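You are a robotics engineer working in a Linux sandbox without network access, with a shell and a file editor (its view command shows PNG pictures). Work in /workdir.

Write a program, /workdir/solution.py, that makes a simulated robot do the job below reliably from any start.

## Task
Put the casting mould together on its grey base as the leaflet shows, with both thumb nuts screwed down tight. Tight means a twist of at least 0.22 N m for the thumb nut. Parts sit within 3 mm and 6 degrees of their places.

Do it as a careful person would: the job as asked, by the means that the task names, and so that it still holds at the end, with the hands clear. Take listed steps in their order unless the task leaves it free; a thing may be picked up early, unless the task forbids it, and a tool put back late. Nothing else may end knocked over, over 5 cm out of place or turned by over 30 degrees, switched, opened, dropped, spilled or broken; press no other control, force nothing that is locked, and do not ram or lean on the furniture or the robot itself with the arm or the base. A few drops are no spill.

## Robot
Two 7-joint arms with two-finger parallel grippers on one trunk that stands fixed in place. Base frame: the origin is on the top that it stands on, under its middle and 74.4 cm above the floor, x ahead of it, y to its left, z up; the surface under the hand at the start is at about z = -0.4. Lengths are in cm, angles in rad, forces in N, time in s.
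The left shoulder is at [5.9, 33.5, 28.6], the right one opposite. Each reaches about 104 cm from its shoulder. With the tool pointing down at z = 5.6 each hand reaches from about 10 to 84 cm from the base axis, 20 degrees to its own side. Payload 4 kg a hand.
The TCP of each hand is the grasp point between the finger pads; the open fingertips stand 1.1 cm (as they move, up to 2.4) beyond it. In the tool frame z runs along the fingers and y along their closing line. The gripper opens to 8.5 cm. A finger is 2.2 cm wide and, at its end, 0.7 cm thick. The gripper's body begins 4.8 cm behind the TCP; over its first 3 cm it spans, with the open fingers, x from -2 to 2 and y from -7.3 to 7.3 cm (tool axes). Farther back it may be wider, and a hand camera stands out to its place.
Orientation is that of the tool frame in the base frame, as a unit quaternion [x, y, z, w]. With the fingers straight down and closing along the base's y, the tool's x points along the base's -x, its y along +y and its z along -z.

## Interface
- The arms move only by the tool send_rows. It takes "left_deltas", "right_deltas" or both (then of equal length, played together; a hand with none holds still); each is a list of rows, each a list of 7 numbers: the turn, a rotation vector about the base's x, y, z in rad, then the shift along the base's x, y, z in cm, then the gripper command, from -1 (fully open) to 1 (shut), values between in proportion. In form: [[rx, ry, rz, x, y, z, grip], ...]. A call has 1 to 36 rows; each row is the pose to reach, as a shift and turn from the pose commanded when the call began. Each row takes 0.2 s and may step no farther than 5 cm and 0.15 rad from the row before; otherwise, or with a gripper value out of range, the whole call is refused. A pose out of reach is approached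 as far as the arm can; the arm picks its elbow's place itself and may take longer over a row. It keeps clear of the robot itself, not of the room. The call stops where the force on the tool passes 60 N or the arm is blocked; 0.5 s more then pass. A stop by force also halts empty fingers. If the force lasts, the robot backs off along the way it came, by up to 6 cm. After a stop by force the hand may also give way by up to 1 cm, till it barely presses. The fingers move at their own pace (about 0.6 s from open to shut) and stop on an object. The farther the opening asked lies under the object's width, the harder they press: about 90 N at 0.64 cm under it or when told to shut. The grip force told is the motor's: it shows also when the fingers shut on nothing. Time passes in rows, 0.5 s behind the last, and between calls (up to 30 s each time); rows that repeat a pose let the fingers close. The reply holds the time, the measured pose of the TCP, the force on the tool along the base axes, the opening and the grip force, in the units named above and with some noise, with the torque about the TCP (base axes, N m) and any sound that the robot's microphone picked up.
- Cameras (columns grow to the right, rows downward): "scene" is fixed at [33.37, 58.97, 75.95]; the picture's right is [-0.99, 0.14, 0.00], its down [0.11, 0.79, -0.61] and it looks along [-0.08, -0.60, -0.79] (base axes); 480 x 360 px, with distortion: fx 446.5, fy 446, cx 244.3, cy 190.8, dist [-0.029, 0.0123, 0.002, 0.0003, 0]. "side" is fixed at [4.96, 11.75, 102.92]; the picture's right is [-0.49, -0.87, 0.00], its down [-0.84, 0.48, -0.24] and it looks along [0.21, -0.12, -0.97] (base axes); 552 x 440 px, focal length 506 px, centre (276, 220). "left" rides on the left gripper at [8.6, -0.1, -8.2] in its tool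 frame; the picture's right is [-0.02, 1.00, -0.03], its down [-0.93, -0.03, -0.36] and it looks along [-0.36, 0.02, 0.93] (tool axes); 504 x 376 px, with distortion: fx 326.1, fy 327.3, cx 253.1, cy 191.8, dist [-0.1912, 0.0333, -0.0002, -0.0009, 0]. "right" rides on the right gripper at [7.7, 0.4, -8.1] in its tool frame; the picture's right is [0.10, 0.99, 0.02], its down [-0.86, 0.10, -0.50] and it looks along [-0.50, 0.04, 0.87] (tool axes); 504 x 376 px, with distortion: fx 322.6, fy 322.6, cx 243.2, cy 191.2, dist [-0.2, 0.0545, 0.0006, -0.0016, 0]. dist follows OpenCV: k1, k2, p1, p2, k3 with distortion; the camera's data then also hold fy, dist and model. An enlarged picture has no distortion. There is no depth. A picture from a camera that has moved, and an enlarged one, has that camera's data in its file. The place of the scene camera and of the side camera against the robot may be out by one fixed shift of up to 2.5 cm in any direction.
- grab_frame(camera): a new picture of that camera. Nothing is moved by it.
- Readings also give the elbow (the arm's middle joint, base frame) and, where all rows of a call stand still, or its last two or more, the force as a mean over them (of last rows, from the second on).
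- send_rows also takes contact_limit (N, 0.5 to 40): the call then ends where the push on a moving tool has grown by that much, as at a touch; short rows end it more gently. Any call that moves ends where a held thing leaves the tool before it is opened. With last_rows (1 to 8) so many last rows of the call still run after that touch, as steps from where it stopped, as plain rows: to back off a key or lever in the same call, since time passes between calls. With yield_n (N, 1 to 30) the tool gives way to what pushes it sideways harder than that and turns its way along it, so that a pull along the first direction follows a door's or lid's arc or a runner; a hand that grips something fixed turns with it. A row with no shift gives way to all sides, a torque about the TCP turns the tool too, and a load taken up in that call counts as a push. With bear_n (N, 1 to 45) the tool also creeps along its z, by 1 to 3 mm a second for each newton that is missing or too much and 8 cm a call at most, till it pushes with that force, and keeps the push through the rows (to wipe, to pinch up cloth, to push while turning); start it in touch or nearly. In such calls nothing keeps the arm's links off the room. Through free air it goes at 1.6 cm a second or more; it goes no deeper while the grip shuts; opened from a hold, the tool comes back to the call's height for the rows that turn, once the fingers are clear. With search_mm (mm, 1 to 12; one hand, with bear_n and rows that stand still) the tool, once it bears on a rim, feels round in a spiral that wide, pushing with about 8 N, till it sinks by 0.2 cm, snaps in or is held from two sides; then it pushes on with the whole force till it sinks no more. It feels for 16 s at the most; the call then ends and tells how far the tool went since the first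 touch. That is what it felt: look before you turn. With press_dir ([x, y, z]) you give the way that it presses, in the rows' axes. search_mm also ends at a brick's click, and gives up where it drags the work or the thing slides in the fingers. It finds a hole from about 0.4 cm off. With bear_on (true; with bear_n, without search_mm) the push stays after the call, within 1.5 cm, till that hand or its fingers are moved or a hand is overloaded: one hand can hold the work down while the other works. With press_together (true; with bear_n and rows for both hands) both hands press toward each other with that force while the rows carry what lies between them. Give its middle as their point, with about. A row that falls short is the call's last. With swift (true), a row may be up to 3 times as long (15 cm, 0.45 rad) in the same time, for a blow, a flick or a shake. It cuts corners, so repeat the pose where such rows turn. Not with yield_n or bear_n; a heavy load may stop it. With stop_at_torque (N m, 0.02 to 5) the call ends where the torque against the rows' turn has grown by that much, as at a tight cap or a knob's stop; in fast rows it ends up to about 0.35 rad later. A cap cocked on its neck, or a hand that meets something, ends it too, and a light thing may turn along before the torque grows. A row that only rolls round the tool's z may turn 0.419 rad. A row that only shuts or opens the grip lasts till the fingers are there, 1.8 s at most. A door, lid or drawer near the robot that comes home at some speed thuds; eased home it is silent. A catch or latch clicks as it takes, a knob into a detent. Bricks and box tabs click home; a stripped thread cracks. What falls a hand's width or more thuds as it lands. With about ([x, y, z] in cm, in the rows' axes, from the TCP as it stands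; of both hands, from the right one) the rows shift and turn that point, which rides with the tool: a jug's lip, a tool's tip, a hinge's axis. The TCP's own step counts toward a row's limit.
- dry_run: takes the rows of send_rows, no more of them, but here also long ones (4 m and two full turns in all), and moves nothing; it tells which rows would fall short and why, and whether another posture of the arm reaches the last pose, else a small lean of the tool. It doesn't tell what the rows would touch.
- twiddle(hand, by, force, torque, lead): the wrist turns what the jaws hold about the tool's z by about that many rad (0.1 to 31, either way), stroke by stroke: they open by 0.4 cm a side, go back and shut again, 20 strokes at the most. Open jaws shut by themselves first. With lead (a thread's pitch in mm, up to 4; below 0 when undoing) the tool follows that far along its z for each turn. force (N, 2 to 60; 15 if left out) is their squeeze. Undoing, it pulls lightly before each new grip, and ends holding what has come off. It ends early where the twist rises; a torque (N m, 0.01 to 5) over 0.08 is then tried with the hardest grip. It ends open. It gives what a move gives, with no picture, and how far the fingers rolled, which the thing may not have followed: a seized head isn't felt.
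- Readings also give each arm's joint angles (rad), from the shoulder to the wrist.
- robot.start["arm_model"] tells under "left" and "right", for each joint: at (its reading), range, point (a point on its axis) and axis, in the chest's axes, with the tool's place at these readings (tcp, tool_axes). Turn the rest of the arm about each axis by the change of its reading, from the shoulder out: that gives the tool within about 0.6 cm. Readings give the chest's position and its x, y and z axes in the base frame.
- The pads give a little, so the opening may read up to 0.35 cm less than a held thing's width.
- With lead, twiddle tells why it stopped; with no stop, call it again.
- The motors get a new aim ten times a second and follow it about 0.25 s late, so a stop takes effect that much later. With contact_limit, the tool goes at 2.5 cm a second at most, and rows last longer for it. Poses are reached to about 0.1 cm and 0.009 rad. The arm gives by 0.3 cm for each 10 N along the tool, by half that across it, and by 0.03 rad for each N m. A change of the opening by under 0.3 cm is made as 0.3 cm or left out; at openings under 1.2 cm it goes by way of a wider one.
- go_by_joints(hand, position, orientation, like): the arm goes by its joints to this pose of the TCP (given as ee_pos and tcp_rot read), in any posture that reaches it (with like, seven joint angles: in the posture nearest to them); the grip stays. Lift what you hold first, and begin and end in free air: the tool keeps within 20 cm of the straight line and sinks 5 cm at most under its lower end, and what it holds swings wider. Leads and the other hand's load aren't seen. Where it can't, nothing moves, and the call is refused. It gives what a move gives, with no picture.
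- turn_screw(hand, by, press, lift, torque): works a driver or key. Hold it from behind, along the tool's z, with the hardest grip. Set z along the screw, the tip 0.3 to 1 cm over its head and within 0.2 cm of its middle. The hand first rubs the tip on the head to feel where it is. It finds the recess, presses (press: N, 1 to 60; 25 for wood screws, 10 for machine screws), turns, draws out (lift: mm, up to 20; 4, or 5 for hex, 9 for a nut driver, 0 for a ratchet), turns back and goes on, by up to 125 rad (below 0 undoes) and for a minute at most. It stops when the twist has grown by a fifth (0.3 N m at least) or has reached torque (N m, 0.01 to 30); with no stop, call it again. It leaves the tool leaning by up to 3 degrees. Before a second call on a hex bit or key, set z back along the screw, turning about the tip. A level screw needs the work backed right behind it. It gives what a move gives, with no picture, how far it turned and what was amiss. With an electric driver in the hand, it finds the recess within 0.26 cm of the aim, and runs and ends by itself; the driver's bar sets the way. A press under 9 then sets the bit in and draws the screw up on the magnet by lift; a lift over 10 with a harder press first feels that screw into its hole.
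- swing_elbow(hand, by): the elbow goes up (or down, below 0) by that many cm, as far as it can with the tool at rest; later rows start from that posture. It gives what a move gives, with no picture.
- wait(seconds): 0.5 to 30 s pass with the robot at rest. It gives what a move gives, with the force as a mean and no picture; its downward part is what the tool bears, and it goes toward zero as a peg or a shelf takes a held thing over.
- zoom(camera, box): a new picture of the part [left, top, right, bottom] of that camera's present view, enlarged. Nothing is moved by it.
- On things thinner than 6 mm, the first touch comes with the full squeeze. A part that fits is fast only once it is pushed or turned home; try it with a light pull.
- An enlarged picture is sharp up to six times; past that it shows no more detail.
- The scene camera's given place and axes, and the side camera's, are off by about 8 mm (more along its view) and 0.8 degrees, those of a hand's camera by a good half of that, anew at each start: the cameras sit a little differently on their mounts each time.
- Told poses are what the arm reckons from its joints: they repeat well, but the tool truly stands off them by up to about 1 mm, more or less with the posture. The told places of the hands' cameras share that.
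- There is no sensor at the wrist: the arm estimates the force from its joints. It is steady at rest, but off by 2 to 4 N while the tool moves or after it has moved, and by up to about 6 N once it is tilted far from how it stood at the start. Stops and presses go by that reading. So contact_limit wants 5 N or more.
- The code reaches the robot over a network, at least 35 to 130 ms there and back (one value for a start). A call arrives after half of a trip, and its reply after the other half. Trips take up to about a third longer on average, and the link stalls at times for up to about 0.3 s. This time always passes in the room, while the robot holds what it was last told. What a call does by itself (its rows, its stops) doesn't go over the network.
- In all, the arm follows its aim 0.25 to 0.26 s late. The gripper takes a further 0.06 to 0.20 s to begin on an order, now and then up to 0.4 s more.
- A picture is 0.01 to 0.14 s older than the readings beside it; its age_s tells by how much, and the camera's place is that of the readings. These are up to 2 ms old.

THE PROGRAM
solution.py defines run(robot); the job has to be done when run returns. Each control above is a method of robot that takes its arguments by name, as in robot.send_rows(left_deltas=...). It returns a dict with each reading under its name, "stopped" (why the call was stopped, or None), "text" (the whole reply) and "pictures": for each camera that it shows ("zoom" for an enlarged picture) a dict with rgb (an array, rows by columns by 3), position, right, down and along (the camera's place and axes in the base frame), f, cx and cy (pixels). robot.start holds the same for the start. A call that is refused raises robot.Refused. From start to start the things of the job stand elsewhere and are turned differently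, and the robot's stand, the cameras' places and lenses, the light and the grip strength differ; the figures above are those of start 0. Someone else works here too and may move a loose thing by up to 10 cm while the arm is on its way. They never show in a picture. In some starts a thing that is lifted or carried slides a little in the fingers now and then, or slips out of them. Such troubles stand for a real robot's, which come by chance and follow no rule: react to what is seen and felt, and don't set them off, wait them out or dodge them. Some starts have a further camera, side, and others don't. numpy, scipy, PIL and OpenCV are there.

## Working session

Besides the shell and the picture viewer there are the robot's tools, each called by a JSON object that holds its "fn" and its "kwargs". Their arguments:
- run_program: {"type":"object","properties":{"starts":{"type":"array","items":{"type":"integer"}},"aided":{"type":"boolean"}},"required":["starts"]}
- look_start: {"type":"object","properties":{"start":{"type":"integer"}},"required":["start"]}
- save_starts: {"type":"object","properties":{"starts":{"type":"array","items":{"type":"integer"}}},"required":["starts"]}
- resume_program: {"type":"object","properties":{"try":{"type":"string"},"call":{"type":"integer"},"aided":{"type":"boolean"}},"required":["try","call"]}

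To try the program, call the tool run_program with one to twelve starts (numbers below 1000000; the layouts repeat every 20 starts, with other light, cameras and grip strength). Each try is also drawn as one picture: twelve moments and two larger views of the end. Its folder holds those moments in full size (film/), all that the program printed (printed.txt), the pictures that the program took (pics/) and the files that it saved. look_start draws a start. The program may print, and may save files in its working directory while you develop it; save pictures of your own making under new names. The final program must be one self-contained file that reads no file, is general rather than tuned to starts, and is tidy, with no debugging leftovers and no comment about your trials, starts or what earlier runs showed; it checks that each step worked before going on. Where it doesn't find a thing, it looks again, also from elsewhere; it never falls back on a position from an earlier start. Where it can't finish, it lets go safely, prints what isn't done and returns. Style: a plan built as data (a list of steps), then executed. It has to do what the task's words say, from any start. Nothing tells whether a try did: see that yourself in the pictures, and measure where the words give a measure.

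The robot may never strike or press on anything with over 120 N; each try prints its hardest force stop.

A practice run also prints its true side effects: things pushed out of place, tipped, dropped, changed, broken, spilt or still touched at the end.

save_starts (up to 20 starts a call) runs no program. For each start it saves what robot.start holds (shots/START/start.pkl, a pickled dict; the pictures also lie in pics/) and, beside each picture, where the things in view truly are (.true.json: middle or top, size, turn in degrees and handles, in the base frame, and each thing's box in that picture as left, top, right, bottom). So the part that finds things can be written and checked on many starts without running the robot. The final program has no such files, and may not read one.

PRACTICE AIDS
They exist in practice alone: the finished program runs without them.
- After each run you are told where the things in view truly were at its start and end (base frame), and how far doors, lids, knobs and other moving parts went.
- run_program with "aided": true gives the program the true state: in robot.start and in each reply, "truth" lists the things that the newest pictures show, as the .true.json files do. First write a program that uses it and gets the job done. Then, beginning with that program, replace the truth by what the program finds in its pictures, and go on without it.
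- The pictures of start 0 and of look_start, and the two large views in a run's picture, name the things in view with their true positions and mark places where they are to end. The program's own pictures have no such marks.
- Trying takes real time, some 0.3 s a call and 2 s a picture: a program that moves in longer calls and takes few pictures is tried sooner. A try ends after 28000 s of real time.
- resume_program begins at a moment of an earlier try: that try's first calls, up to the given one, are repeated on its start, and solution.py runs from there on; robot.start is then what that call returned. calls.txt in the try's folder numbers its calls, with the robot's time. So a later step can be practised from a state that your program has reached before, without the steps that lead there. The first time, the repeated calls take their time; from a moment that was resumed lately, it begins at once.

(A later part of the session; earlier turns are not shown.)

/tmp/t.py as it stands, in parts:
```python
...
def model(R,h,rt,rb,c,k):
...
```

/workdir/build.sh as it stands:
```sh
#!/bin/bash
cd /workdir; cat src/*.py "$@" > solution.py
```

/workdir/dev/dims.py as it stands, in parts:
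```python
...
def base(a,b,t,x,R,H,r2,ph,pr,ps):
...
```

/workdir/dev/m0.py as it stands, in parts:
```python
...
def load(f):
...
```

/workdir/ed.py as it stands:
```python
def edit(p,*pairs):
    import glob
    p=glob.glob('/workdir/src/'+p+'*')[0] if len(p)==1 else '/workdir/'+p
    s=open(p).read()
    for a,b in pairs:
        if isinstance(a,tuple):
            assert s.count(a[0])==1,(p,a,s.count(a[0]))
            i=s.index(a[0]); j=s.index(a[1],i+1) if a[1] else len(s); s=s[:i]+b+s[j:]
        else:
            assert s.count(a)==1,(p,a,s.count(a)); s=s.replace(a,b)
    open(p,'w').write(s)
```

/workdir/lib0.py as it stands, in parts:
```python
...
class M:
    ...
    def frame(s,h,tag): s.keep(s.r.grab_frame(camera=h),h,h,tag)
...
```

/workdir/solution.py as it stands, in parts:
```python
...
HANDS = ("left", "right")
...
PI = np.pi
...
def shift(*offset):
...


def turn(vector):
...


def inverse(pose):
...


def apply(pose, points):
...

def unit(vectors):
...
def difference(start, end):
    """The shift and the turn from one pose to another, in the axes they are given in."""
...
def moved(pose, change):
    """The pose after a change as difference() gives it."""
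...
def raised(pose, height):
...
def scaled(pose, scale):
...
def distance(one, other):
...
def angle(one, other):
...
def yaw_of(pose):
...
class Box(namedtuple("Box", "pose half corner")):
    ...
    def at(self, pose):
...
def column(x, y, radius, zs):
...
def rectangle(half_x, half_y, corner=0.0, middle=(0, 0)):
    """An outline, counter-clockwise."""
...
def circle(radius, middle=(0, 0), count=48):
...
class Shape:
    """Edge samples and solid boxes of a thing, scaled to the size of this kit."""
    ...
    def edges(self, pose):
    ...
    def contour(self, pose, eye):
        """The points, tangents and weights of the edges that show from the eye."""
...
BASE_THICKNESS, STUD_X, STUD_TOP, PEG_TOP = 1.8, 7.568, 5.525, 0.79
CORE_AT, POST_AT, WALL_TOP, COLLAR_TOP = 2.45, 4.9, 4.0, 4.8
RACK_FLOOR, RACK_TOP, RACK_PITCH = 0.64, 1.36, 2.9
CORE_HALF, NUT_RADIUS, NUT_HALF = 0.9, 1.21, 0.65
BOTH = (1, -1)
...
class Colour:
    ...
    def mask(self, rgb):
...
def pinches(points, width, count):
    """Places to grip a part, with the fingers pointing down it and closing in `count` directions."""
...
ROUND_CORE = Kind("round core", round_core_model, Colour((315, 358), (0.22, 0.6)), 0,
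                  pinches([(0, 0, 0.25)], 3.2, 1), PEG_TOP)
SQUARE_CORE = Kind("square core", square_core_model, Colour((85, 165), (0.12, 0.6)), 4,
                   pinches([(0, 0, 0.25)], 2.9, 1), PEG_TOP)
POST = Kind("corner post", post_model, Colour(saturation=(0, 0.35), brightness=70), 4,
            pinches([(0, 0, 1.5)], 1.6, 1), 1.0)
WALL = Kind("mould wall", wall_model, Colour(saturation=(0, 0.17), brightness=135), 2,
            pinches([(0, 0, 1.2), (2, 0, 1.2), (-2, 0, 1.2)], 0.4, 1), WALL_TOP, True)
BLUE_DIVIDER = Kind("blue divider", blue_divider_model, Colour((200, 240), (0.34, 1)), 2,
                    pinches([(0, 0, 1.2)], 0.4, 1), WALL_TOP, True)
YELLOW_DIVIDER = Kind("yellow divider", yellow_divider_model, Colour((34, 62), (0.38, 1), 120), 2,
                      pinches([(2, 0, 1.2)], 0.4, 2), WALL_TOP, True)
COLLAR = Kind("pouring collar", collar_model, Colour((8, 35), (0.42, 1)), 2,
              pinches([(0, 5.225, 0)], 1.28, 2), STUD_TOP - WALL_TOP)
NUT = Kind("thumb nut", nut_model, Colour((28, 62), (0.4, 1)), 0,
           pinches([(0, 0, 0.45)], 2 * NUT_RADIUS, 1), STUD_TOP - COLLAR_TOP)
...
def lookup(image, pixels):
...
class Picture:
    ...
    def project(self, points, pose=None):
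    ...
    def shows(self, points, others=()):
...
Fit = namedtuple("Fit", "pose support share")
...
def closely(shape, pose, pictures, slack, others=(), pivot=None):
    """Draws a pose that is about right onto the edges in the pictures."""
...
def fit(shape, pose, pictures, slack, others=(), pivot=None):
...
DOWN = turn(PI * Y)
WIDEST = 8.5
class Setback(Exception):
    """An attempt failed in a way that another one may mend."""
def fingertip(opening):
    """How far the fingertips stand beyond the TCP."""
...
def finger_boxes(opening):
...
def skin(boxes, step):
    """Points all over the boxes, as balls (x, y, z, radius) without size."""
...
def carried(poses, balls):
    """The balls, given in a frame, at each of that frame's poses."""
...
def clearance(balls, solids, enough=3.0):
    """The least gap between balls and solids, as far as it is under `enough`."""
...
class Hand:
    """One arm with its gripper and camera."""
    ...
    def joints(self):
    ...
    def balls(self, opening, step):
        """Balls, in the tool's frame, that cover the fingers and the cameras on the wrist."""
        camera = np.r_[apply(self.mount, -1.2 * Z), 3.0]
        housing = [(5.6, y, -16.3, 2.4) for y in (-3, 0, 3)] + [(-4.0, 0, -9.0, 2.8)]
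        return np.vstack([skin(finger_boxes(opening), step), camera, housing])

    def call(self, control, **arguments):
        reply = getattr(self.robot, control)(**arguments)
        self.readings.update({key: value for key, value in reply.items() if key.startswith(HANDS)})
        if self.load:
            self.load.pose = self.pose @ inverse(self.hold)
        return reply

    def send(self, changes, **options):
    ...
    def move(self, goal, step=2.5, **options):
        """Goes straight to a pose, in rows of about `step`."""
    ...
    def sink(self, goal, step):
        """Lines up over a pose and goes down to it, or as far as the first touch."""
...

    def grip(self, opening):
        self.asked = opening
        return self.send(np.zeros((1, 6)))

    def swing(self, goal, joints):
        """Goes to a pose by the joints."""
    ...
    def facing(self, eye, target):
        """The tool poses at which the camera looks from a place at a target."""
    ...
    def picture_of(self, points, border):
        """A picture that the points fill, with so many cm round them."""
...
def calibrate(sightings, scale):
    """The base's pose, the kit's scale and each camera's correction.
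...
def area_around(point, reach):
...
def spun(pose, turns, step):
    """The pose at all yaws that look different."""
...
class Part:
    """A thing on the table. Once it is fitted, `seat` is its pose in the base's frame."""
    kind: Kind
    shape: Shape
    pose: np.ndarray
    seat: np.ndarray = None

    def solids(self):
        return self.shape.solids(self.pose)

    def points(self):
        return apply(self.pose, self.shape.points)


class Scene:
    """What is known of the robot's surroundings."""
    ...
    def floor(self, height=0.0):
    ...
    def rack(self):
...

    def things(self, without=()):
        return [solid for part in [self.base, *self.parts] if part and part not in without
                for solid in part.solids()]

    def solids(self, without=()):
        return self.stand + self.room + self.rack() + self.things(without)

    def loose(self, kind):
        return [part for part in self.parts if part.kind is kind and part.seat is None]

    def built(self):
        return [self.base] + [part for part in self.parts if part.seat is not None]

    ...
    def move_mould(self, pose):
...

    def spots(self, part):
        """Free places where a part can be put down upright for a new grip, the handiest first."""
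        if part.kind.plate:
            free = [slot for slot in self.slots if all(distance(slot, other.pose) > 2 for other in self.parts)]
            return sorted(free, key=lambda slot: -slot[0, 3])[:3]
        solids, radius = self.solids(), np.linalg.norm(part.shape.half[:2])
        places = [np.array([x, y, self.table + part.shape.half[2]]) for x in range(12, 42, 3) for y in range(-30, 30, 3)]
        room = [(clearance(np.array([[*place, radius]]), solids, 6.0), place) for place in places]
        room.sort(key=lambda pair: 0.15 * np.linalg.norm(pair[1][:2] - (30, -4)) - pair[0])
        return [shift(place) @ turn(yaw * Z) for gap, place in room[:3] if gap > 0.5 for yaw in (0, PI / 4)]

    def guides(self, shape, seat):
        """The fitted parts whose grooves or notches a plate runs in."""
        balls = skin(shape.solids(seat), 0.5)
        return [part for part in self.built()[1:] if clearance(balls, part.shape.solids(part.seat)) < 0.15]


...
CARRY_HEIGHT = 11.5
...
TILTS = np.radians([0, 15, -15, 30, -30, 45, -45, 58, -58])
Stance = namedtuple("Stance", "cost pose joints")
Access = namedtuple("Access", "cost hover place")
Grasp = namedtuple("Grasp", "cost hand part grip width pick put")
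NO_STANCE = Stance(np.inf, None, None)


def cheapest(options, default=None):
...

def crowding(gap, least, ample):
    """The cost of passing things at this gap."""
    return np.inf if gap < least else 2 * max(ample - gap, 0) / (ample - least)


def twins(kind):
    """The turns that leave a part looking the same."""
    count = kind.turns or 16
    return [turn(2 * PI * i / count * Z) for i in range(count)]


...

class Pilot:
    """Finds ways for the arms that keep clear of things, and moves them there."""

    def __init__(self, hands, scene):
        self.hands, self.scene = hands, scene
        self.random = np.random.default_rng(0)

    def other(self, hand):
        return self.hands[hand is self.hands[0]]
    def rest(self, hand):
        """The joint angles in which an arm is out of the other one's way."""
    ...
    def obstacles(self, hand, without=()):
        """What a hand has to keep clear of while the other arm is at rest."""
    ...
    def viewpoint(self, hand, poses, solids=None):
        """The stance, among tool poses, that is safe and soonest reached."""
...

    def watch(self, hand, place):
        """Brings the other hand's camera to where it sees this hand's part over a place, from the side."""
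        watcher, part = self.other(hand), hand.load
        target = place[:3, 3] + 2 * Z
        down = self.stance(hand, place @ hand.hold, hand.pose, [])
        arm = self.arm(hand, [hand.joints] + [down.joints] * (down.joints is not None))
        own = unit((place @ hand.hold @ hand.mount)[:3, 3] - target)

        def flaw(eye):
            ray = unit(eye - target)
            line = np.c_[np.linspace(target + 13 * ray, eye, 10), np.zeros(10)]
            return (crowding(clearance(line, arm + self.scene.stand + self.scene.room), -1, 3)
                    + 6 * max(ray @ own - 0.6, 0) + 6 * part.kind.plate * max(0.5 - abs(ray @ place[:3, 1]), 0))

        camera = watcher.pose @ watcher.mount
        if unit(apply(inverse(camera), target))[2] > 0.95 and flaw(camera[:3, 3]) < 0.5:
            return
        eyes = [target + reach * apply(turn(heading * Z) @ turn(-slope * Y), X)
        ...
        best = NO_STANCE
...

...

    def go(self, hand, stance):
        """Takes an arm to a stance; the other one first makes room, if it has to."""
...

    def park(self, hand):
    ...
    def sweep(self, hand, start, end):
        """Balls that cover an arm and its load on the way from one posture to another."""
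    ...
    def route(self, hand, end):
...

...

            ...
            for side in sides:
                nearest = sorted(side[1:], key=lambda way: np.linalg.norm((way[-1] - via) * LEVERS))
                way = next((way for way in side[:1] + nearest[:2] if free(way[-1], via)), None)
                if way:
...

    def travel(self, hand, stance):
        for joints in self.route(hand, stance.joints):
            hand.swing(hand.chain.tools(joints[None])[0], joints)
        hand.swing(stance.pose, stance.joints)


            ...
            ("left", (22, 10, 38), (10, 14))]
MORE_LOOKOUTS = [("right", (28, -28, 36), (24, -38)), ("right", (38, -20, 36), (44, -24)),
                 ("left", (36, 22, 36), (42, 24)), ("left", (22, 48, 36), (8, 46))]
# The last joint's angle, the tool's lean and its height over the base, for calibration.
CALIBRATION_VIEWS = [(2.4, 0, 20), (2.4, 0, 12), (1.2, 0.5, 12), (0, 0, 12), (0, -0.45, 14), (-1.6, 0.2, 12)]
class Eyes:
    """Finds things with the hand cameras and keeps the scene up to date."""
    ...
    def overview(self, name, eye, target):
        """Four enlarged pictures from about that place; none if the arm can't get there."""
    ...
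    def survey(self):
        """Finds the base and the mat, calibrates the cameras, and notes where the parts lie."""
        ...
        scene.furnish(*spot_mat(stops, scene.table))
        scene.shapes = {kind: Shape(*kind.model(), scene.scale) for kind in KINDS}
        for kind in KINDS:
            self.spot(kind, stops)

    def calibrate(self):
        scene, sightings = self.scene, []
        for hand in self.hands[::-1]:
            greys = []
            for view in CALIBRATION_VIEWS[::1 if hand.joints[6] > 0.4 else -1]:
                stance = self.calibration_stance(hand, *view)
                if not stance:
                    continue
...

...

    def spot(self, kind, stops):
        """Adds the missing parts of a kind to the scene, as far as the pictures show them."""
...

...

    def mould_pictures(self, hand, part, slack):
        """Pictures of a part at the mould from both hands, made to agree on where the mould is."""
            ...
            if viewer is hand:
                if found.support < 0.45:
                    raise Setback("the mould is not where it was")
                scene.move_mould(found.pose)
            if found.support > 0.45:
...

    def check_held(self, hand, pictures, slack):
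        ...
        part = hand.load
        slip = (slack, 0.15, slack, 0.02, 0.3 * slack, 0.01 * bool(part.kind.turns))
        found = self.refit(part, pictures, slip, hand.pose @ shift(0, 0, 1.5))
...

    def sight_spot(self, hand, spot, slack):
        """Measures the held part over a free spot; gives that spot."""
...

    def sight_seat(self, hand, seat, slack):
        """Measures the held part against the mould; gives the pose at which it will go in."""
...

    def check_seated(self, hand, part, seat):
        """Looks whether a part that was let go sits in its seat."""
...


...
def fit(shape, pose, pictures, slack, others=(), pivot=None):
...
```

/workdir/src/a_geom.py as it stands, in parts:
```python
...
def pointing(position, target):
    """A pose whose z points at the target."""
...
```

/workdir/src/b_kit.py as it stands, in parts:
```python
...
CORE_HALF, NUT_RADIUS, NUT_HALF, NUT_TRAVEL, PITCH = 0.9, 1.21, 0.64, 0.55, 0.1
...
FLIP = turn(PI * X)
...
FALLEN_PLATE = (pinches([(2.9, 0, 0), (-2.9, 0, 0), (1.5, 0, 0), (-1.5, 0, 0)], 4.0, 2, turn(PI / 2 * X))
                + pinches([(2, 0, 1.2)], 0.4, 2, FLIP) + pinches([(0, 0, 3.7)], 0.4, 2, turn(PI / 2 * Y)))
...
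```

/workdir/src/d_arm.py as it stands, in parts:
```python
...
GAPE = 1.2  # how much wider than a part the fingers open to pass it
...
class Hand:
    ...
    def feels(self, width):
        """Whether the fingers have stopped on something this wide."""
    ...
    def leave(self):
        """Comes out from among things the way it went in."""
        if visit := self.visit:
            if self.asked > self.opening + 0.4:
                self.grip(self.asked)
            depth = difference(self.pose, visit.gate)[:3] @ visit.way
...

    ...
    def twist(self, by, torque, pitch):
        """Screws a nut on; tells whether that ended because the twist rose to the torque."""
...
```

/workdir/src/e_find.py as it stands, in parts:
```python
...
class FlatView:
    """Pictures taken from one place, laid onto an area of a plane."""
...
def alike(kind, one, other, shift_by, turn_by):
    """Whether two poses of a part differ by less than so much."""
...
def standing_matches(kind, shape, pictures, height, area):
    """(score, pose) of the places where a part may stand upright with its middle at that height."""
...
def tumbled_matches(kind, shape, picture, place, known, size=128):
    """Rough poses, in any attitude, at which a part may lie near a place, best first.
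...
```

```bash
cd /workdir && cat > /tmp/e.py <<'EOF'
from ed import edit
edit('d', (("        \"\"\"Balls, in the tool's frame, that cover", "    def call("), '''        """Balls, in the tool's frame, that cover the fingers, the palm and the cameras on the wrist."""
        return np.vstack([skin(finger_boxes(opening), step), self.body()])

    def body(self):
        return np.array([(*apply(self.mount, -1.2 * Z), 3.0), (-4.0, 0, -9.0, 2.8),
                         *((5.6, y, -16.3, 2.4) for y in (-3, 0, 3)), *((0, 0, -z, 4.2) for z in (10, 15, 20))])

'''))
edit('f', (('    """A thing on the table. Once', "    def solids(self):\n        return self.shape"), '''    """A thing on the table. Once it is fitted, `seat` is its pose in the base's frame."""
    kind: Kind
    shape: Shape
    pose: np.ndarray
    seat: np.ndarray = None
    astray: bool = False  # it has to be looked for, beginning at its pose

'''),
 (("    def things(self, without=()):", "    def solids(self, without"), '''    def things(self, without=()):
        known = [self.base, *(part for part in self.parts if not part.astray)]
        return [solid for part in known if part and part not in without for solid in part.solids()]

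'''),
 (("    def loose(self, kind):", "    def built(self):"), '''    def all_of(self, kind):
        return [part for part in self.parts if part.kind is kind]

    def loose(self, kind):
        return [part for part in self.all_of(kind) if part.seat is None and not part.astray]

    def strays(self, kind):
        return [part for part in self.all_of(kind) if part.astray]

    def open_seats(self, kind):
        seats = [shift(np.multiply(seat[:3], self.scale)) @ turn(seat[3] * Z) for seat in seats_of(kind)]
        taken = [part.seat for part in self.all_of(kind) if part.seat is not None]
        return [seat for seat in seats if all(distance(seat, other) > 1 for other in taken)]

    def note(self, part, pose):
        """Notes where a part was seen, and whether that is in one of its seats."""
        part.pose, part.astray = pose, False
        for seat, twin in itertools.product(self.open_seats(part.kind), twins(part.kind)):
            place = self.base.pose @ seat @ twin
            play = difference(place, pose)
            screwed = min(play[2], 0) * (part.kind is NUT)
            if abs(play[5]) < 0.2 and alike(part.kind, raised(place, screwed), pose, 0.25, 0.09):
                part.pose, part.seat = moved(raised(place, screwed), play * (1, 1, 0, 0, 0, 1)), seat
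                return

'''),
 (("    def spots(self, part):", "    def guides("), '''    def spots(self, part, attitude=np.eye(4)):
        """Free places where a part can be put down in that attitude, the handiest first."""
        half = np.abs(attitude[:3, :3]) @ part.shape.half
        if part.kind.plate and half[1] < 1:
            free = [slot for slot in self.slots if clearance(np.array([[*slot[:3, 3], 1]]), self.things()) > 0]
            return [raised(slot, half[2] - part.shape.half[2]) @ attitude
                    for slot in sorted(free, key=lambda slot: -slot[0, 3])[:3]]
        solids, radius = self.solids(), np.linalg.norm(half[:2])
        places = [np.array([x, y, self.table + half[2]]) for x in range(12, 42, 3) for y in range(-30, 30, 3)]
        room = [(clearance(np.array([[*place, radius]]), solids, 6.0), place) for place in places]
        room.sort(key=lambda pair: 0.15 * np.linalg.norm(pair[1][:2] - (30, -4)) - pair[0])
        return [shift(place) @ turn(yaw * Z) @ attitude
                for gap, place in room[:3] if gap > 0.5 for yaw in (0, 3 * PI / 4)]

    def gap_under(self, nut):
        return (inverse(self.base.pose) @ nut.pose)[2, 3] - (COLLAR_TOP + NUT_HALF) * self.scale

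'''),
 (('Access = namedtuple("Access"', "NO_STANCE ="), '''# The hand gets at a part's place from a hover, by way of a gate, and from there against `way`.
Access = namedtuple("Access", "cost hover gate way place")
Grasp = namedtuple("Grasp", "cost hand part grip width access")
'''),
 (("def twins(kind):", "class Pilot:"), '''def along_pads(tool, direction):
    return unit(direction - (direction @ tool[:3, 1]) * tool[:3, 1])


def grip_for(pinch, tilt, shape, scale, ups):
    """The tool's pose in the part's frame for a pinch, leant about the closing line; None if it can't hold.

    The fingertips keep off the surface on which the part rests with one of `ups` pointing up.
    """
    width = pinch.width * scale
    tip = scaled(pinch.pose, scale) @ turn(tilt * Y) @ shift((0.85 - 0.6 * abs(np.sin(tilt))) * Z)
    for up in ups:
        heights, way = shape.points @ up, along_pads(tip, up)
        corners = apply(tip, np.c_[rectangle(1.1, width / 2 + 0.7), np.zeros(4)])
        lack = heights.min() + min(0.2, np.ptp(heights) / 4) - (corners @ up).min()
        tip = shift(max(lack, 0) * way / max(way @ up, 0.3)) @ tip
    pad = [(x, width / 2 - 0.02, -z) for x in np.linspace(-0.8, 0.8, 5) for z in np.linspace(0.2, 1.8, 5)]
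    if min(b.gap(apply(tip, np.array(pad))).min() for b in shape.boxes) > 0:
        return None
    return tip @ shift(-fingertip(width) * Z)


'''),
 ("        self.random = np.random.default_rng(0)\n", "        self.random = np.random.default_rng(0)\n        self.tried = []  # gates that were used; a further attempt prefers others\n"),
 (("    def watch(self, hand, place):", "    def go(self, hand, stance):"), '''    def vantage(self, hand, target, flaw, arm):
        """The best stance from which a camera sees the target past the other arm.

        flaw() gives the cost of the direction from the target to the camera.
        """
        def cost_of(eye):
            ray = unit(eye - target)
            line = np.c_[np.linspace(target + 4 * ray, eye, 14), np.zeros(14)]
            gap = min(clearance(line[4:], arm), clearance(line, self.scene.stand + self.scene.room) + 1)
            return 2 * crowding(gap, -1, 3) + flaw(ray)

        camera = hand.pose @ hand.mount
        if unit(apply(inverse(camera), target))[2] > 0.95 and cost_of(camera[:3, 3]) < 1:
            if 26 < np.linalg.norm(camera[:3, 3] - target) < 50:
                return Stance(0, hand.pose, hand.joints)
        eyes = [target + reach * apply(turn(heading * Z) @ turn(-slope * Y), X)
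                for reach, slope, count in ((34, 0.6, 16), (42, 0.8, 16), (36, 1.1, 10), (36, 1.4, 4))
                for heading in np.arange(count) * 2 * PI / count]
        best = NO_STANCE
        for cost, eye in sorted(((cost_of(eye), eye) for eye in eyes), key=lambda pair: pair[0]):
            if cost + 0.6 < best.cost:
                stance = self.viewpoint(hand, hand.facing(eye, target), self.scene.solids() + arm)
                if stance and clearance(self.sweep(hand, stance.joints, stance.joints), arm) > 2:
                    blocked = clearance(self.sweep(hand, hand.joints, stance.joints), arm) < 1
                    cost += stance.cost + 0.5 * abs(stance.joints[0] - self.rest(hand)[0]) + 3 * blocked
                    best = cheapest([best, stance._replace(cost=cost)])
        return best

    def look(self, target, flaw):
        """Points the camera of an empty hand at a target; gives that hand, or None."""
        stances = {hand: self.vantage(hand, target, flaw, self.arm(self.other(hand), self.rest(self.other(hand))))
                   for hand in self.hands if not hand.load}
        hand = min(stances, key=lambda hand: stances[hand].cost)
        if stances[hand].cost == np.inf:
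            return None
        hand.grip(WIDEST)
        self.go(hand, stances[hand])
        return hand

    def watch(self, hand, part, grip):
        """Brings the other hand's camera to where it sees, from the side, the place that this hand visits."""
        watcher, place = self.other(hand), hand.visit.place
        target = place[:3, 3] + 2 * Z
        down = self.stance(hand, place @ grip, hand.pose, [])
        arm = self.arm(hand, [hand.joints] + [down.joints] * (down.joints is not None))
        own = unit((place @ grip @ hand.mount)[:3, 3] - target)

        def flaw(ray):
            edge_on = part.kind.plate * max(0.5 - abs(ray @ place[:3, 1]), 0)
            return 12 * (max(ray @ own - 0.6, 0) + edge_on) + 3 * max(ray[2] - 0.65, 0)

        stance = self.vantage(watcher, target, flaw, arm)
        if stance.cost < np.inf:
            watcher.grip(WIDEST)
            self.travel(watcher, stance)

    def access(self, hand, shape, place, grip, fingers, rise, solids):
        """How the hand gets at a part in a place, with the gate so far (a vector) from it; or None."""
        tool = place @ grip
        if tool[2, 2] > -0.45 or clearance(carried([tool], fingers), [self.scene.floor()]) < 0.1:
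            return None
        hover = self.stance(hand, self.hover_over(shape, place, tool, rise), tool, solids)
        if hover.cost == np.inf:
            return None
        path = [shift(rise * t) @ tool for t in (0, 0.5, 1)]
        path += [moved(path[2], difference(path[2], hover.pose) * t) for t in (0.3, 0.65, 1)]
        cost = (hover.cost + 1.5 * np.arccos(min(-tool[2, 2], 1))
                + 2 * sum(distance(gate, path[2]) < 1.5 and angle(gate, path[2]) < 0.3 for gate in self.tried)
                + crowding(clearance(carried(path, fingers), solids, 1.0), 0.15, 1.0)
                + crowding(clearance(carried(path[3:], skin(shape.solids(inverse(grip)), 1.0)), solids, 0.6), 0, 0.6))
        return Access(cost, hover, path[2], unit(rise), place) if cost < np.inf else None

    def hover_over(self, shape, place, tool, rise):
        out = Z - tool[:3, 2]
        climb = self.scene.table + CARRY_HEIGHT - apply(place, shape.points)[:, 2].min() - rise[2]
        return shift(rise + out / out[2] * max(climb, 1)) @ tool

    def picks(self, hand, part, pinch, tilt, ups):
        """The grasps by which a hand can take a part where it lies."""
        width = pinch.width * self.scene.scale
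        solids, fingers = self.obstacles(hand, [part]), hand.balls(width + GAPE, 0.7)
        for place in (part.pose @ twin for twin in twins(part.kind)):
            grip = grip_for(pinch, tilt, part.shape, self.scene.scale, [place[2, :3], *ups])
            if grip is not None:
                access = self.access(hand, part.shape, place, grip, fingers, 3 * along_pads(place @ grip, Z), solids)
                if access:
                    cost = access.cost + 0.1 * np.abs(access.hover.joints - hand.joints).max()
                    yield Grasp(cost, hand, part, grip, width, access)

    def puts(self, hand, part, grip, width, places, rise):
        """The accesses by which a hand can bring a part, so gripped, to one of the places."""
        solids, fingers = self.obstacles(hand, [part]), hand.balls(width + GAPE, 0.7)
        return [access for place, twin in itertools.product(places, twins(part.kind))
                if (access := self.access(hand, part.shape, place @ twin, grip, fingers, rise * Z, solids))]

    def put(self, hand, places, rise):
        """The best access for the part in a hand, or None."""
        return nearest(self.puts(hand, hand.load, hand.hold, hand.width, places, rise), hand.joints)

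    def grasp(self, parts, places, rise, tilts=TILTS):
        """The best grasp that takes one of the parts to one of the places, or None."""
        best = None
        for tilt, hand, pinch, part in itertools.product(tilts, self.hands, parts[0].kind.pinches, parts):
            if best and best.cost < 3 * abs(tilt) + 0.6:
                continue
            puts = {}
            for grasp in self.picks(hand, part, pinch, tilt, [Z]):
                if not best or grasp.cost < best.cost:
                    key = tuple(grasp.grip[:3, 3].round(1))
                    if key not in puts:
                        puts[key] = self.puts(hand, part, grasp.grip, grasp.width, places, rise)
                    if put := nearest(puts[key], grasp.access.hover.joints):
                        best = cheapest([best, grasp._replace(cost=grasp.cost + put.cost)])
        return best

    def salvage(self, parts):
        """The best grasp on fallen parts, if possible one from which the other hand can take over; or None."""
        kind = parts[0].kind
        choices = itertools.product(self.hands, parts, kind.pinches + FALLEN_PLATE * kind.plate,
                                    np.radians(np.arange(-60, 61, 15) if kind.plate else np.arange(-180, 180, 15)))
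        grasps = sorted((grasp for choice in choices for grasp in self.picks(*choice, [])), key=lambda g: g.cost)
        return next((g for g in grasps if any(self.takeovers(g.hand, g.part, g.grip, g.width))), cheapest(grasps))

    def takeovers(self, giver, part, hold, held_width):
        """The grasps by which the other hand can take, upright, a part that is held so."""
        taker = self.other(giver)
        gripper = finger_boxes(held_width) + finger_boxes(held_width + GAPE)
        gripper += [column(x, y, r, (z - r, z + r)) for x, y, z, r in giver.body()]
        solids = [solid.at(hold @ shift(-back * Z)) for solid in gripper for back in (0, 3, 7)]
        for pinch, tilt in itertools.product(part.kind.pinches, TILTS):
            upright, width = grip_for(pinch, tilt, part.shape, self.scene.scale, [Z]), pinch.width * self.scene.scale
            if upright is not None:
                balls = carried([upright @ shift(-back * Z) for back in (0, 3, 7)], taker.balls(width + GAPE, 0.9))
                grasp = cheapest(Grasp(crowding(clearance(carried([twin], balls), solids, 1.5), 0.25, 1.5),
                                       taker, part, twin @ upright, width, None) for twin in twins(part.kind))
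                if grasp:
                    yield grasp

    def meeting(self, giver, places, rise):
        """The giver's access and the taker's grasp for passing a part from hand to hand; or None."""
        taker, part, solids = self.other(giver), giver.load, self.scene.solids([giver.load])
        solids.append(self.scene.floor(8))

        def worth(grasp):
            puts = self.puts(taker, part, grasp.grip, grasp.width, places, rise)
            return grasp.cost + min([put.cost for put in puts] + [10 + grasp.grip[2, 2]])

        def straight(hand, place, grip):
            tool = place @ grip
            outward = tool[1, 2] * BOTH[HANDS.index(hand.name)]
            if tool[2, 2] > 0.4 or outward > 0.3 or clearance(carried([tool], hand.balls(WIDEST, 2.0)), solids) < 2:
                return None
            hover = self.stance(hand, tool @ shift(-11 * Z), tool, solids)
            return cheapest([Access(hover.cost, hover, tool @ shift(-4 * Z), -tool[:3, 2], place)])

        for grasp in sorted(self.takeovers(giver, part, giver.hold, giver.width), key=worth)[:4]:
            meetings = []
            for attitude in Rotation.random(1500, self.random).as_rotvec():
                place = shift(self.random.uniform((22, -15, 14), (42, 20, 42))) @ turn(attitude)
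                if (give := straight(giver, place, giver.hold)) and (take := straight(taker, place, grasp.grip)):
                    gap = clearance(taker.chain.balls(take.hover.joints), self.arm(giver, give.hover.joints), 8)
                    cost = give.cost + take.cost + crowding(gap, 2, 8) + 0.08 * place[2, 3]
                    meetings.append(Meeting(cost, give, grasp._replace(access=take)))
            if meeting := cheapest(meetings):
                return meeting
        return None

    def enter(self, hand, access):
        """Takes a hand to the hover of an access."""
        self.tried.append(access.gate)
        self.go(hand, access.hover)
        hand.visit = access

'''),
 ("NO_STANCE = Stance(np.inf, None, None)\n", 'Meeting = namedtuple("Meeting", "cost give take")\nNO_STANCE = Stance(np.inf, None, None)\n'),
 ("def crowding(gap, least, ample):", '''def nearest(accesses, joints):
    """The best of the accesses for an arm that comes from these joint angles."""
    return cheapest(a._replace(cost=a.cost + 0.2 * np.abs(a.hover.joints - joints).max()) for a in accesses)


def crowding(gap, least, ample):'''),
 ("                nearest = sorted(side[1:]", "                others = sorted(side[1:]"), ("side[:1] + nearest[:2]", "side[:1] + others[:2]"),
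 ("    def travel(self, hand, stance):\n", "    def travel(self, hand, stance):\n        if np.abs(stance.joints - hand.joints).max() < 0.002:\n            return\n"))

edit('g', (("MORE_LOOKOUTS = [", "# The last joint's"), ""),
 (("        scene.shapes = {kind: Shape(*kind.model(), scene.scale) for kind in KINDS}", "    def calibrate(self):"), '''        scene.shapes = {kind: Shape(*kind.model(), scene.scale) for kind in KINDS}
        scene.parts = [Part(kind, scene.shapes[kind], scene.base.pose, astray=True)
                       for kind in KINDS for _ in seats_of(kind)]
        for kind in KINDS:
            self.spot(kind, stops)
        for lookout in MORE_LOOKOUTS:
            if any(part.astray for part in scene.parts) and (pictures := self.overview(*lookout)):
                for kind in filter(scene.strays, KINDS):
                    self.spot(kind, [pictures])

'''),
 ("# The last joint's", '''MORE_LOOKOUTS = [("left", (22, 48, 36), (12, 44)), ("left", (36, 22, 36), (42, 24)),
                 ("right", (38, -20, 36), (44, -24)), ("right", (28, -28, 36), (24, -38))]
# The last joint's'''),
 (("    def spot(self, kind, stops):", "    def mould_pictures("), '''    def standing_height(self, kind):
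        return self.scene.table + self.scene.shapes[kind].half[2] + kind.plate * RACK_FLOOR * self.scene.scale

    def spot(self, kind, stops):
        """Finds the missing parts of a kind, as far as the pictures show them standing upright."""
        scene, shape = self.scene, self.scene.shapes[kind]
        hidden = [scene.floor(RACK_TOP * scene.scale)] if kind.plate else []
        found = []
        for pictures in stops:
            matches = standing_matches(kind, shape, pictures, self.standing_height(kind),
                                       area_around(pictures[0].eye, 38))
            for score, pose in [match for match in matches if self.vacant(kind, match[1])][:6]:
                result = fit(shape, pose, pictures, (0.25, 0.25, 0.1, 0, 0, 0.3 / np.linalg.norm(shape.half[:2])),
                             hidden + scene.things() + scene.stand)
                if result.support > 0.78 and result.share > 0.4:
                    found.append((score + result.support, result.pose))
        for _, pose in sorted(found, key=lambda pair: -pair[0]):
            if scene.strays(kind) and self.vacant(kind, pose):
                scene.note(scene.strays(kind)[0], pose)
                if kind.plate:
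                    scene.slots.append(pose)

    def vacant(self, kind, pose):
        """Whether a part can be here: not in another thing, nor among the neighbour's round caps."""
        if kind.turns == 0 and (inverse(self.scene.mat) @ pose)[1, 3] > self.scene.edges[1]:
            return False
        return clearance(np.array([[*pose[:3, 3], 0.7]]), self.scene.things() + self.scene.stand) > 0

    def look_at(self, target, reach, flaw=lambda ray: 12 * (1 - ray[2])):
        """A picture of what lies within reach of a target, from above unless flaw() says otherwise."""
        hand = self.pilot.look(target, flaw)
        return hand and hand.picture_of(target[None], reach)

    def places_round(self, pose):
        """Places that cover the table, from that pose outward."""
        scene, (right, left) = self.scene, self.scene.edges
        grid = apply(scene.mat, np.array([(x, y, 1) for x in (-2, -17, -32, -47)
                                          for y in np.linspace(right + 5, left + 3, 7)]))
        here = np.r_[pose[:2, 3], scene.table + 1]
        return [here, *sorted(grid, key=lambda place: np.linalg.norm(place - here))]

    def find_mould(self):
        scene, mould, level = self.scene, self.scene.mould(), shift(self.scene.base.pose[2, 3] * Z)
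        for place in self.places_round(scene.base.pose)[:6]:
            if picture := self.look_at(place, 24):
                view = FlatView([picture], level, 0.25, area_around(place, 28))
                fits = [fit(mould, pose @ turn(yaw * Z), [picture], (0.6, 0.6, 0.1, 0, 0, 0.06), scene.stand)
                        for _, pose in view.matches(scene.base.shape, spun(level, 2, 0.08), level[2, 3], least=0.1)[:5]
                        for yaw in (0, PI)]
                found = max(fits, key=lambda f: f.evidence * (1 - 0.02 * angle(f.pose, scene.base.pose)),
                            default=Fit(None))
                if found.support > 0.65 and found.share > 0.6:
                    scene.move_mould(raised(found.pose, level[2, 3] - found.pose[2, 3]))
                    scene.base.astray = False
                    return
        raise Setback("the mould was not found")

    def search(self, part):
        """Looks all over the table for a part that may lie in any attitude."""
        scene = self.scene
        for place in self.places_round(part.pose):
            picture = self.look_at(place, 9 + part.shape.reach)
            leads = self.leads(part, picture, place) if picture else []
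            for _ in range(2):
                near = [lead for lead in leads if distance(lead, leads[0]) < 2.5]
                leads = [lead for lead in leads if distance(lead, leads[0]) >= 2.5]
                if near and (pose := self.confirm(part, near[:5])) is not None:
                    for other in scene.parts:
                        inside = clearance(skin(other.solids(), 0.7), part.shape.solids(pose)) < -0.2
                        other.astray |= inside and other.seat is None
                    scene.note(part, pose)
                    return

    def possible(self, part, pose, depth):
        """Whether a part can lie so, without being another one of its kind or that deep in something fixed."""
        scene = self.scene
        if any(not other.astray and alike(part.kind, other.pose, pose, 1.2, 0.4) for other in scene.parts):
            return False
        fixed = [scene.floor(), *scene.base.solids()]
        return clearance(skin(part.shape.solids(pose), 1.0), fixed) > -depth

    def tumble(self, part, pose, pictures):
        """Fits a part whose pose is only roughly known in every respect."""
        for slack in (1.0, 0.4):
            pose = fit(part.shape, pose, pictures, slack * np.array([0.6, 0.6, 2, 0.22, 0.22, 0.12]),
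                       self.scene.solids([part]), pointing(pose[:3, 3], pictures[0].eye)).pose
        fits = [closely(part.shape, pose, [picture], (0.1, 0.1, 0.1, 0, 0, 0), self.scene.solids([part]))
                for picture in pictures]
        return Fit(pose, min(f.support for f in fits), min(f.share for f in fits), sum(f.evidence for f in fits))

    def leads(self, part, picture, place):
        """The poses at which one picture seems to show a part, the likeliest first."""
        scene, kind, shape = self.scene, part.kind, part.shape
        tinted, solids = kind.colour.mask(picture.rgb).astype(np.float32), scene.solids()
        if tinted.mean() < 0.001:
            return []
        known = np.vstack([other.shape.contour(other.pose, picture.eye)[0]
                           for other in [scene.base, *scene.parts] if not other.astray])
        standing = standing_matches(kind, shape, [picture], self.standing_height(kind), area_around(place, 22))
        guesses = []
        for pose in ([pose for _, pose in standing[:6]]
                     + tumbled_matches(kind, shape, picture, place, known[picture.shows(known, solids)])[:400]):
            if len(guesses) < 24 and not any(alike(kind, pose, other, 1.5, 0.3) for other in guesses):
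                guesses += [pose] * self.possible(part, pose, 2.5)

        def tint(pose):
            points = skin(shape.solids(pose), 0.5)[:, :3]
            return lookup(tinted, picture.project(points)[None])[0] @ picture.shows(points, solids) / len(points)

        fits = sorted((self.tumble(part, pose, [picture]) for pose in guesses if tint(pose) > 0.15),
                      key=lambda found: -found.evidence)
        return [found.pose for found in fits if found.support > 0.55 and self.possible(part, found.pose, 1.5)]

    def confirm(self, part, leads):
        """The pose of a part as pictures from two sides agree on it, or None."""
        middle, reach, axis = leads[0][:3, 3], part.shape.reach + 2, leads[0][:3, 2 - part.kind.plate]
        first = self.look_at(middle, reach)
        second = first and self.look_at(middle, reach, lambda ray: (
            20 * abs(ray @ unit(first.eye - middle) - 0.78) + 6 * max(0.45 - abs(ray @ axis), 0)))
        if not second:
            return None
        found = max((self.tumble(part, pose, [first, second]) for pose in leads), key=lambda f: f.evidence)
        found = max((self.tumble(part, found.pose @ flip, [first, second]) for flip in (np.eye(4), FLIP)),
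                    key=lambda f: f.evidence)
        if found.support < 0.6 or found.share < 0.25 or not self.possible(part, found.pose, 0.5):
            return None
        return self.settled(part, found.pose)

    def settled(self, part, pose):
        """The pose made exact where it shows that the part lies level, or on the table."""
        up = pose[2, :3]
        axis = np.round(0.5 * up / np.cos(0.08))
        pose = pose @ turn(np.cross(axis, up))
        if not part.kind.turns:
            pose = pose @ turn(np.arctan2(pose[2, 1], pose[2, 0]) * Z)
        lift = apply(pose, part.shape.points)[:, 2].min() - self.scene.table
        return raised(pose, -lift) if lift < 0.3 else pose

    def refit(self, part, pictures, slack, pivot=None):
        return fit(part.shape, part.pose, pictures, slack, self.scene.solids([part]), pivot)

    def check_loose(self, hand, part, slack):
        """Looks whether a part still lies as it lay, and notes its exact place."""
        picture = hand.picture_of(part.points(), 1 + slack)
        spin = 0.1 * bool(part.kind.turns or abs(part.pose[2, 2]) < 0.99)
        found = self.refit(part, [picture], (slack, slack, 0.02, 0, 0, spin), shift(part.pose[:3, 3]))
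        if found.support < 0.5:
            part.astray = True
            raise Setback(f"a {part.kind.name} is not where it was")
        part.pose = found.pose

'''),
 ("""                if found.support < 0.45:
                    raise""", """                if found.support < 0.45:
                    scene.base.astray = True
                    raise"""),
 (("        slip = (slack, 0.15, slack", "    def sight_spot("), '''        for slide in (slack, 1.4):
            slip = (slide, 0.15, slide, 0.03, 0.3 * slide, 0.03)
            found = self.refit(part, pictures, slip, hand.pose @ shift(0, 0, 1.5))
            if found.support > 0.5:
                spin = difference(np.eye(4), inverse(found.pose) @ part.pose)[5] * (not part.kind.turns)
                part.pose = found.pose @ turn(spin * Z)
                hand.hold = inverse(part.pose) @ hand.pose
                return
        raise Setback(f"the {part.kind.name} does not show in the fingers")

'''),
 ("(slide, 0.15, slide, 0.03, 0.3 * slide, 0.03)", "(slide, 0.15, slide, 0.02, 0.3 * slide, 0.01)"),
 (("    def check_seated(self, hand, part, seat):", None), '''    def check_seated(self, hand, part):
        """Looks whether a part that was let go sits in its seat."""
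        pictures = self.mould_pictures(hand, part, 0.25)
        found = self.refit(part, pictures, (0.2, 0.2, 0.3, 0.03, 0.03, 0.05 * bool(part.kind.turns)))
        if found.support > 0.5:
            self.scene.note(part, found.pose)
        if part.seat is None:
            part.astray = True
            raise Setback(f"a {part.kind.name} does not sit in its place")

    def check_nut(self, hand, nut):
        """Measures where a nut is on its stud; gives the gap under it."""
        found = self.refit(nut, self.mould_pictures(hand, nut, 0.4), (0.1, 0.1, 0.5, 0, 0, 0))
        if found.support < 0.45:
            nut.seat, nut.astray = None, True
            raise Setback("a thumb nut does not show on its stud")
        nut.pose = found.pose
        return self.scene.gap_under(nut)


# ---------------------------------------------------------------- the work

# Where a part is tried in turn, round the place at which it should go in.
PROBES = [(0, 0), (0, 0), (0.06, 0), (-0.06, 0), (0, 0.06), (0, -0.06), *circle(0.12, count=8)]
ATTITUDES = [turn(vector) for vector in (0 * X, PI * X, PI / 2 * X, -PI / 2 * X, PI / 2 * Y, -PI / 2 * Y)]
TRIES = 12
FREE_TWIST, SNUG_TWIST, TIGHT_TWIST = 0.07, 0.12, 0.35


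class Worker:
    """Carries out the steps of the plan."""

    def __init__(self, robot):
        readings = dict(robot.start)
        self.hands = [Hand(robot, name, readings) for name in HANDS]
        self.scene = Scene(self.hands)
        self.pilot = Pilot(self.hands, self.scene)
        self.eyes = Eyes(self.hands, self.scene, self.pilot)

    def carry_out(self, step):
        """Works at a step, again and again after setbacks; tells whether it got done."""
        for _ in range(TRIES):
            try:
                for hand in sorted(self.hands, key=lambda hand: bool(hand.load)):
                    hand.leave()
                step.action(self, *step.arguments)
                return True
            except Setback as setback:
                print(f"{step.what}: {setback}")
        return False

    def look_over(self):
        self.eyes.survey()

    def take_stock(self, kind):
        if self.scene.base.astray:
            self.eyes.find_mould()
        for part in self.scene.strays(kind):
            self.eyes.search(part)

    def fill_seats(self, kind, seats):
        """Fits all parts of a kind; one that can't go in as it is held is put down or passed on first."""
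        scene, pilot, rise = self.scene, self.pilot, kind.entry * self.scene.scale + 1.5
        for _ in range(8 * len(seats)):
            self.take_stock(kind)
            places = [scene.base.pose @ seat for seat in scene.open_seats(kind)]
            hand = next((hand for hand in self.hands if hand.load), None)
            if not places:
                return
            if not hand:
                self.pick(self.choose(kind, places, rise))
            elif (kind is not NUT or hand.hold[2, 2] < -0.995) and (access := pilot.put(hand, places, rise)):
                self.insert(hand, access)
            elif access := pilot.put(hand, scene.spots(hand.load), 3.0):
                self.set_down(hand, access)
            elif meeting := pilot.meeting(hand, places, rise):
                self.hand_over(hand, meeting)
            else:
                self.put_aside(hand)
        raise Setback(f"no grip on a {kind.name} served")

    def choose(self, kind, places, rise):
        parts = self.scene.loose(kind)
        if not parts:
            raise Setback(f"no {kind.name} was found")
        fallen = [part for part in parts if not self.eyes.stands(part)]
        parts = fallen or parts
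        grasp = (self.pilot.grasp(parts, places, rise, TILTS[:1] if kind is NUT else TILTS)
                 or self.pilot.grasp(parts, self.scene.spots(parts[0]), 3.0) or self.pilot.salvage(parts))
        if not grasp:
            parts[0].astray = True
            raise Setback(f"a {kind.name} can't be reached")
        return grasp

    def pick(self, grasp):
        hand, part, access = grasp.hand, grasp.part, grasp.access
        part.pose = access.place
        hand.grip(WIDEST)
        self.pilot.enter(hand, access)
        self.eyes.check_loose(hand, part, 0.6)
        hand.grip(grasp.width + GAPE)
        hand.move(shift(3 * access.way) @ part.pose @ grasp.grip, 1.8)
        self.eyes.check_loose(hand, part, 0.3)
        part.astray = True
        self.take(grasp)
        part.astray = False
        hand.leave()

    def take(self, grasp):
        """Brings the open fingers round a part and shuts them on it."""
        hand, part = grasp.hand, grasp.part
        goal = part.pose @ grasp.grip
        hand.sink(goal, 0.3, grasp.access.way)
        if distance(hand.pose, goal) > 0.45:
            raise Setback(f"the fingers met something on the way to a {part.kind.name}")
        hand.grip(0)
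        if not hand.feels(grasp.width):
            hand.asked = min(max(grasp.width, hand.opening) + GAPE, WIDEST)
            raise Setback(f"the fingers missed a {part.kind.name}")
        hand.load, hand.hold, hand.width = part, grasp.grip, grasp.width

    def hand_over(self, giver, meeting):
        grasp, part = meeting.take, giver.load
        taker = grasp.hand
        self.pilot.enter(giver, meeting.give)
        taker.grip(WIDEST)
        self.pilot.travel(taker, grasp.access.hover)
        taker.visit = grasp.access
        giver.move(meeting.give.place @ giver.hold, 1.8)
        self.eyes.sight_spot(giver, None, 0.7)
        taker.grip(grasp.width + GAPE)
        taker.move(part.pose @ grasp.grip @ shift(-4 * Z), 1.8)
        self.eyes.sight_spot(giver, None, 0.3)
        self.take(grasp)
        self.release(giver)
        giver.leave()
        taker.leave()

    def lower(self, hand, access, entry, sight):
        """Lowers the held part into the place that sight() gives, and feels round where it catches."""
        part = hand.load
        self.pilot.enter(hand, access)
        self.pilot.watch(hand, part, hand.hold)
        height, misses = entry * self.scene.scale, 0
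        hand.move(raised(sight(0.7), height + 1.2) @ hand.hold, 1.0)
        while misses < len(PROBES):
            place = moved(sight(0.3), np.r_[PROBES[misses], 0, 0, 0, 0])
            hand.move(raised(place, height + 0.6) @ hand.hold, 0.3)
            hand.sink(raised(place, -0.3) @ hand.hold, 0.16)
            reached = part.pose[2, 3] - place[2, 3]
            if reached < 0.15:
                return
            misses, height = 0 if reached < height - 0.3 else misses + 1, reached
            hand.move(raised(hand.pose, 1.0), 0.5)
        raise Setback(f"a {part.kind.name} does not go in")

    def release(self, hand):
        hand.load = None
        hand.grip(hand.opening + 1.0)

    def set_down(self, hand, access):
        entry = hand.load.kind.plate * (RACK_TOP - RACK_FLOOR)
        self.lower(hand, access, entry, lambda slack: self.eyes.sight_spot(hand, access.place, slack))
        hand.load.pose = access.place
        self.release(hand)
        hand.leave()

    def put_aside(self, hand):
        """Puts the held part down on whichever face the grip allows."""
        for attitude in ATTITUDES:
            if access := self.pilot.put(hand, self.scene.spots(hand.load, attitude), 3.0):
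                self.set_down(hand, access)
                return
        raise Setback(f"there is no place to put a {hand.load.kind.name} down")

    def insert(self, hand, access):
        part, seat = hand.load, inverse(self.scene.base.pose) @ access.place
        self.lower(hand, access, part.kind.entry, lambda slack: self.eyes.sight_seat(hand, seat, slack))
        part.astray = True
        if part.kind is NUT:
            hand.load = None
            hand.twist(2 * PI, FREE_TWIST, PITCH * self.scene.scale)
        else:
            self.release(hand)
        hand.move(raised(hand.pose, 3), 1)
        self.eyes.check_seated(hand, part)
        hand.leave()

    def reach_nut(self, nut):
        """Brings a hand over a nut on its stud, and the other one's camera beside it."""
        grasp = cheapest(grasp for hand in self.hands for grasp in self.pilot.picks(hand, nut, NUT.pinches[0], 0, []))
        if not grasp:
            raise Setback("a thumb nut can't be reached")
        grasp.hand.grip(grasp.width + GAPE)
        self.pilot.enter(grasp.hand, grasp.access)
        self.pilot.watch(grasp.hand, nut, grasp.grip)
        return grasp

    def turn_nut(self, grasp, by, torque):
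        hand = grasp.hand
        hand.width = grasp.width
        middle = (grasp.part.pose @ grasp.grip)[:3, 3]
        hand.sink(shift(middle) @ turn(yaw_of(hand.pose @ DOWN) * Z) @ DOWN, 0.3)
        return hand.twist(by, torque, PITCH * self.scene.scale)

    def run_down(self, gap):
        """Runs the nuts down to that far above the collar: one tightened alone would lever it up."""
        self.fill_seats(NUT, seats_of(NUT))
        for nut in self.scene.all_of(NUT):
            if self.scene.gap_under(nut) > 2 * gap:
                grasp, before = self.reach_nut(nut), np.inf
                while (left := self.eyes.check_nut(grasp.hand, nut) - gap) > gap:
                    if left > before - 0.02:
                        raise Setback("a thumb nut does not go down")
                    self.turn_nut(grasp, min(2 * PI * left / (PITCH * self.scene.scale), 30), FREE_TWIST)
                    before = left
                grasp.hand.leave()

    def tighten(self, torque):
        self.fill_seats(NUT, seats_of(NUT))
        for nut in sorted(self.scene.all_of(NUT), key=self.scene.gap_under, reverse=True):
            grasp = self.reach_nut(nut)
            self.eyes.check_nut(grasp.hand, nut)
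            if not self.turn_nut(grasp, 12, torque):
                raise Setback("a thumb nut is not tight yet")
            if self.eyes.check_nut(grasp.hand, nut) > 0.12:
                raise Setback("a thumb nut is stuck above the collar")
            grasp.hand.leave()

    def stand_back(self):
        for hand in self.hands:
            if hand.load:
                self.put_aside(hand)
        for hand in self.hands:
            self.pilot.park(hand)


# ---------------------------------------------------------------- the plan
# A seat is (x, y, z, yaw) in the base's frame, in the kit's proportions.

Step = namedtuple("Step", "what action arguments", defaults=((),))
STAND_BACK = Step("take the hands clear", Worker.stand_back)
PLAN = [
    Step("look over the table", Worker.look_over),
    Step("set the square cores on their pegs", Worker.fill_seats,
         (SQUARE_CORE, [(i * CORE_AT, -i * CORE_AT, CORE_HALF, 0) for i in BOTH])),
    Step("set the round cores on their pegs", Worker.fill_seats,
         (ROUND_CORE, [(i * CORE_AT, i * CORE_AT, CORE_HALF, 0) for i in BOTH])),
    Step("stand the posts in their sockets", Worker.fill_seats,
         (POST, [(i * POST_AT, j * POST_AT, 1.5, 0) for i in BOTH for j in BOTH])),
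    Step("slide the walls into the posts", Worker.fill_seats,
         (WALL, [(0, i * POST_AT, 2, 0) for i in BOTH] + [(i * POST_AT, 0, 2, PI / 2) for i in BOTH])),
    Step("hang the blue divider in the walls", Worker.fill_seats, (BLUE_DIVIDER, [(0, 0, 2, 0)])),
    Step("cross it with the yellow divider", Worker.fill_seats, (YELLOW_DIVIDER, [(0, 0, 2, PI / 2)])),
    Step("lay the collar over the studs", Worker.fill_seats, (COLLAR, [(0, 0, WALL_TOP + 0.4, 0)])),
    Step("start the thumb nuts on the studs", Worker.fill_seats,
         (NUT, [(i * STUD_X, 0, COLLAR_TOP + NUT_HALF + NUT_TRAVEL, 0) for i in BOTH])),
    Step("run both nuts down to the collar", Worker.run_down, (0.04,)),
    Step("draw both nuts snug", Worker.tighten, (SNUG_TWIST,)),
    Step("tighten both nuts", Worker.tighten, (TIGHT_TWIST,)),
    STAND_BACK,
]


def seats_of(kind):
    return next(step.arguments[1] for step in PLAN if step.arguments[:1] == (kind,))


def run(robot):
    worker = Worker(robot)
    for index, step in enumerate(PLAN):
        if not worker.carry_out(step):
            worker.carry_out(STAND_BACK)
            print("Not done: " + "; ".join(rest.what for rest in PLAN[index:]))
            return
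    print("The mould is put together, with both thumb nuts tight.")
'''),
 ("    def spot(self, kind, stops):", '''    def stands(self, part):
        """Whether a part stands upright on the table or in the rack."""
        upright = abs(part.pose[2, 2]) if part.kind.reversible else part.pose[2, 2]
        return upright > 0.99 and abs(part.pose[2, 3] - self.standing_height(part.kind)) < 0.4

    def spot(self, kind, stops):'''))
edit('d', ("""    def grip(self, opening):
        self.asked = opening
        self.send(np.zeros((1, 6)))
""", """    def grip(self, opening):
        self.asked = opening
        if abs(opening - self.opening) > 0.2:
            self.send(np.zeros((1, 6)))
"""), ("            if self.asked > self.opening + 0.4:\n", "            if not self.load:\n"))
EOF
PYTHONPATH=. python3 /tmp/e.py && ./build.sh && python3 -c "import solution" && python3 -m pyflakes solution.py
```

```text
python3.13: No module named pyflakes
```

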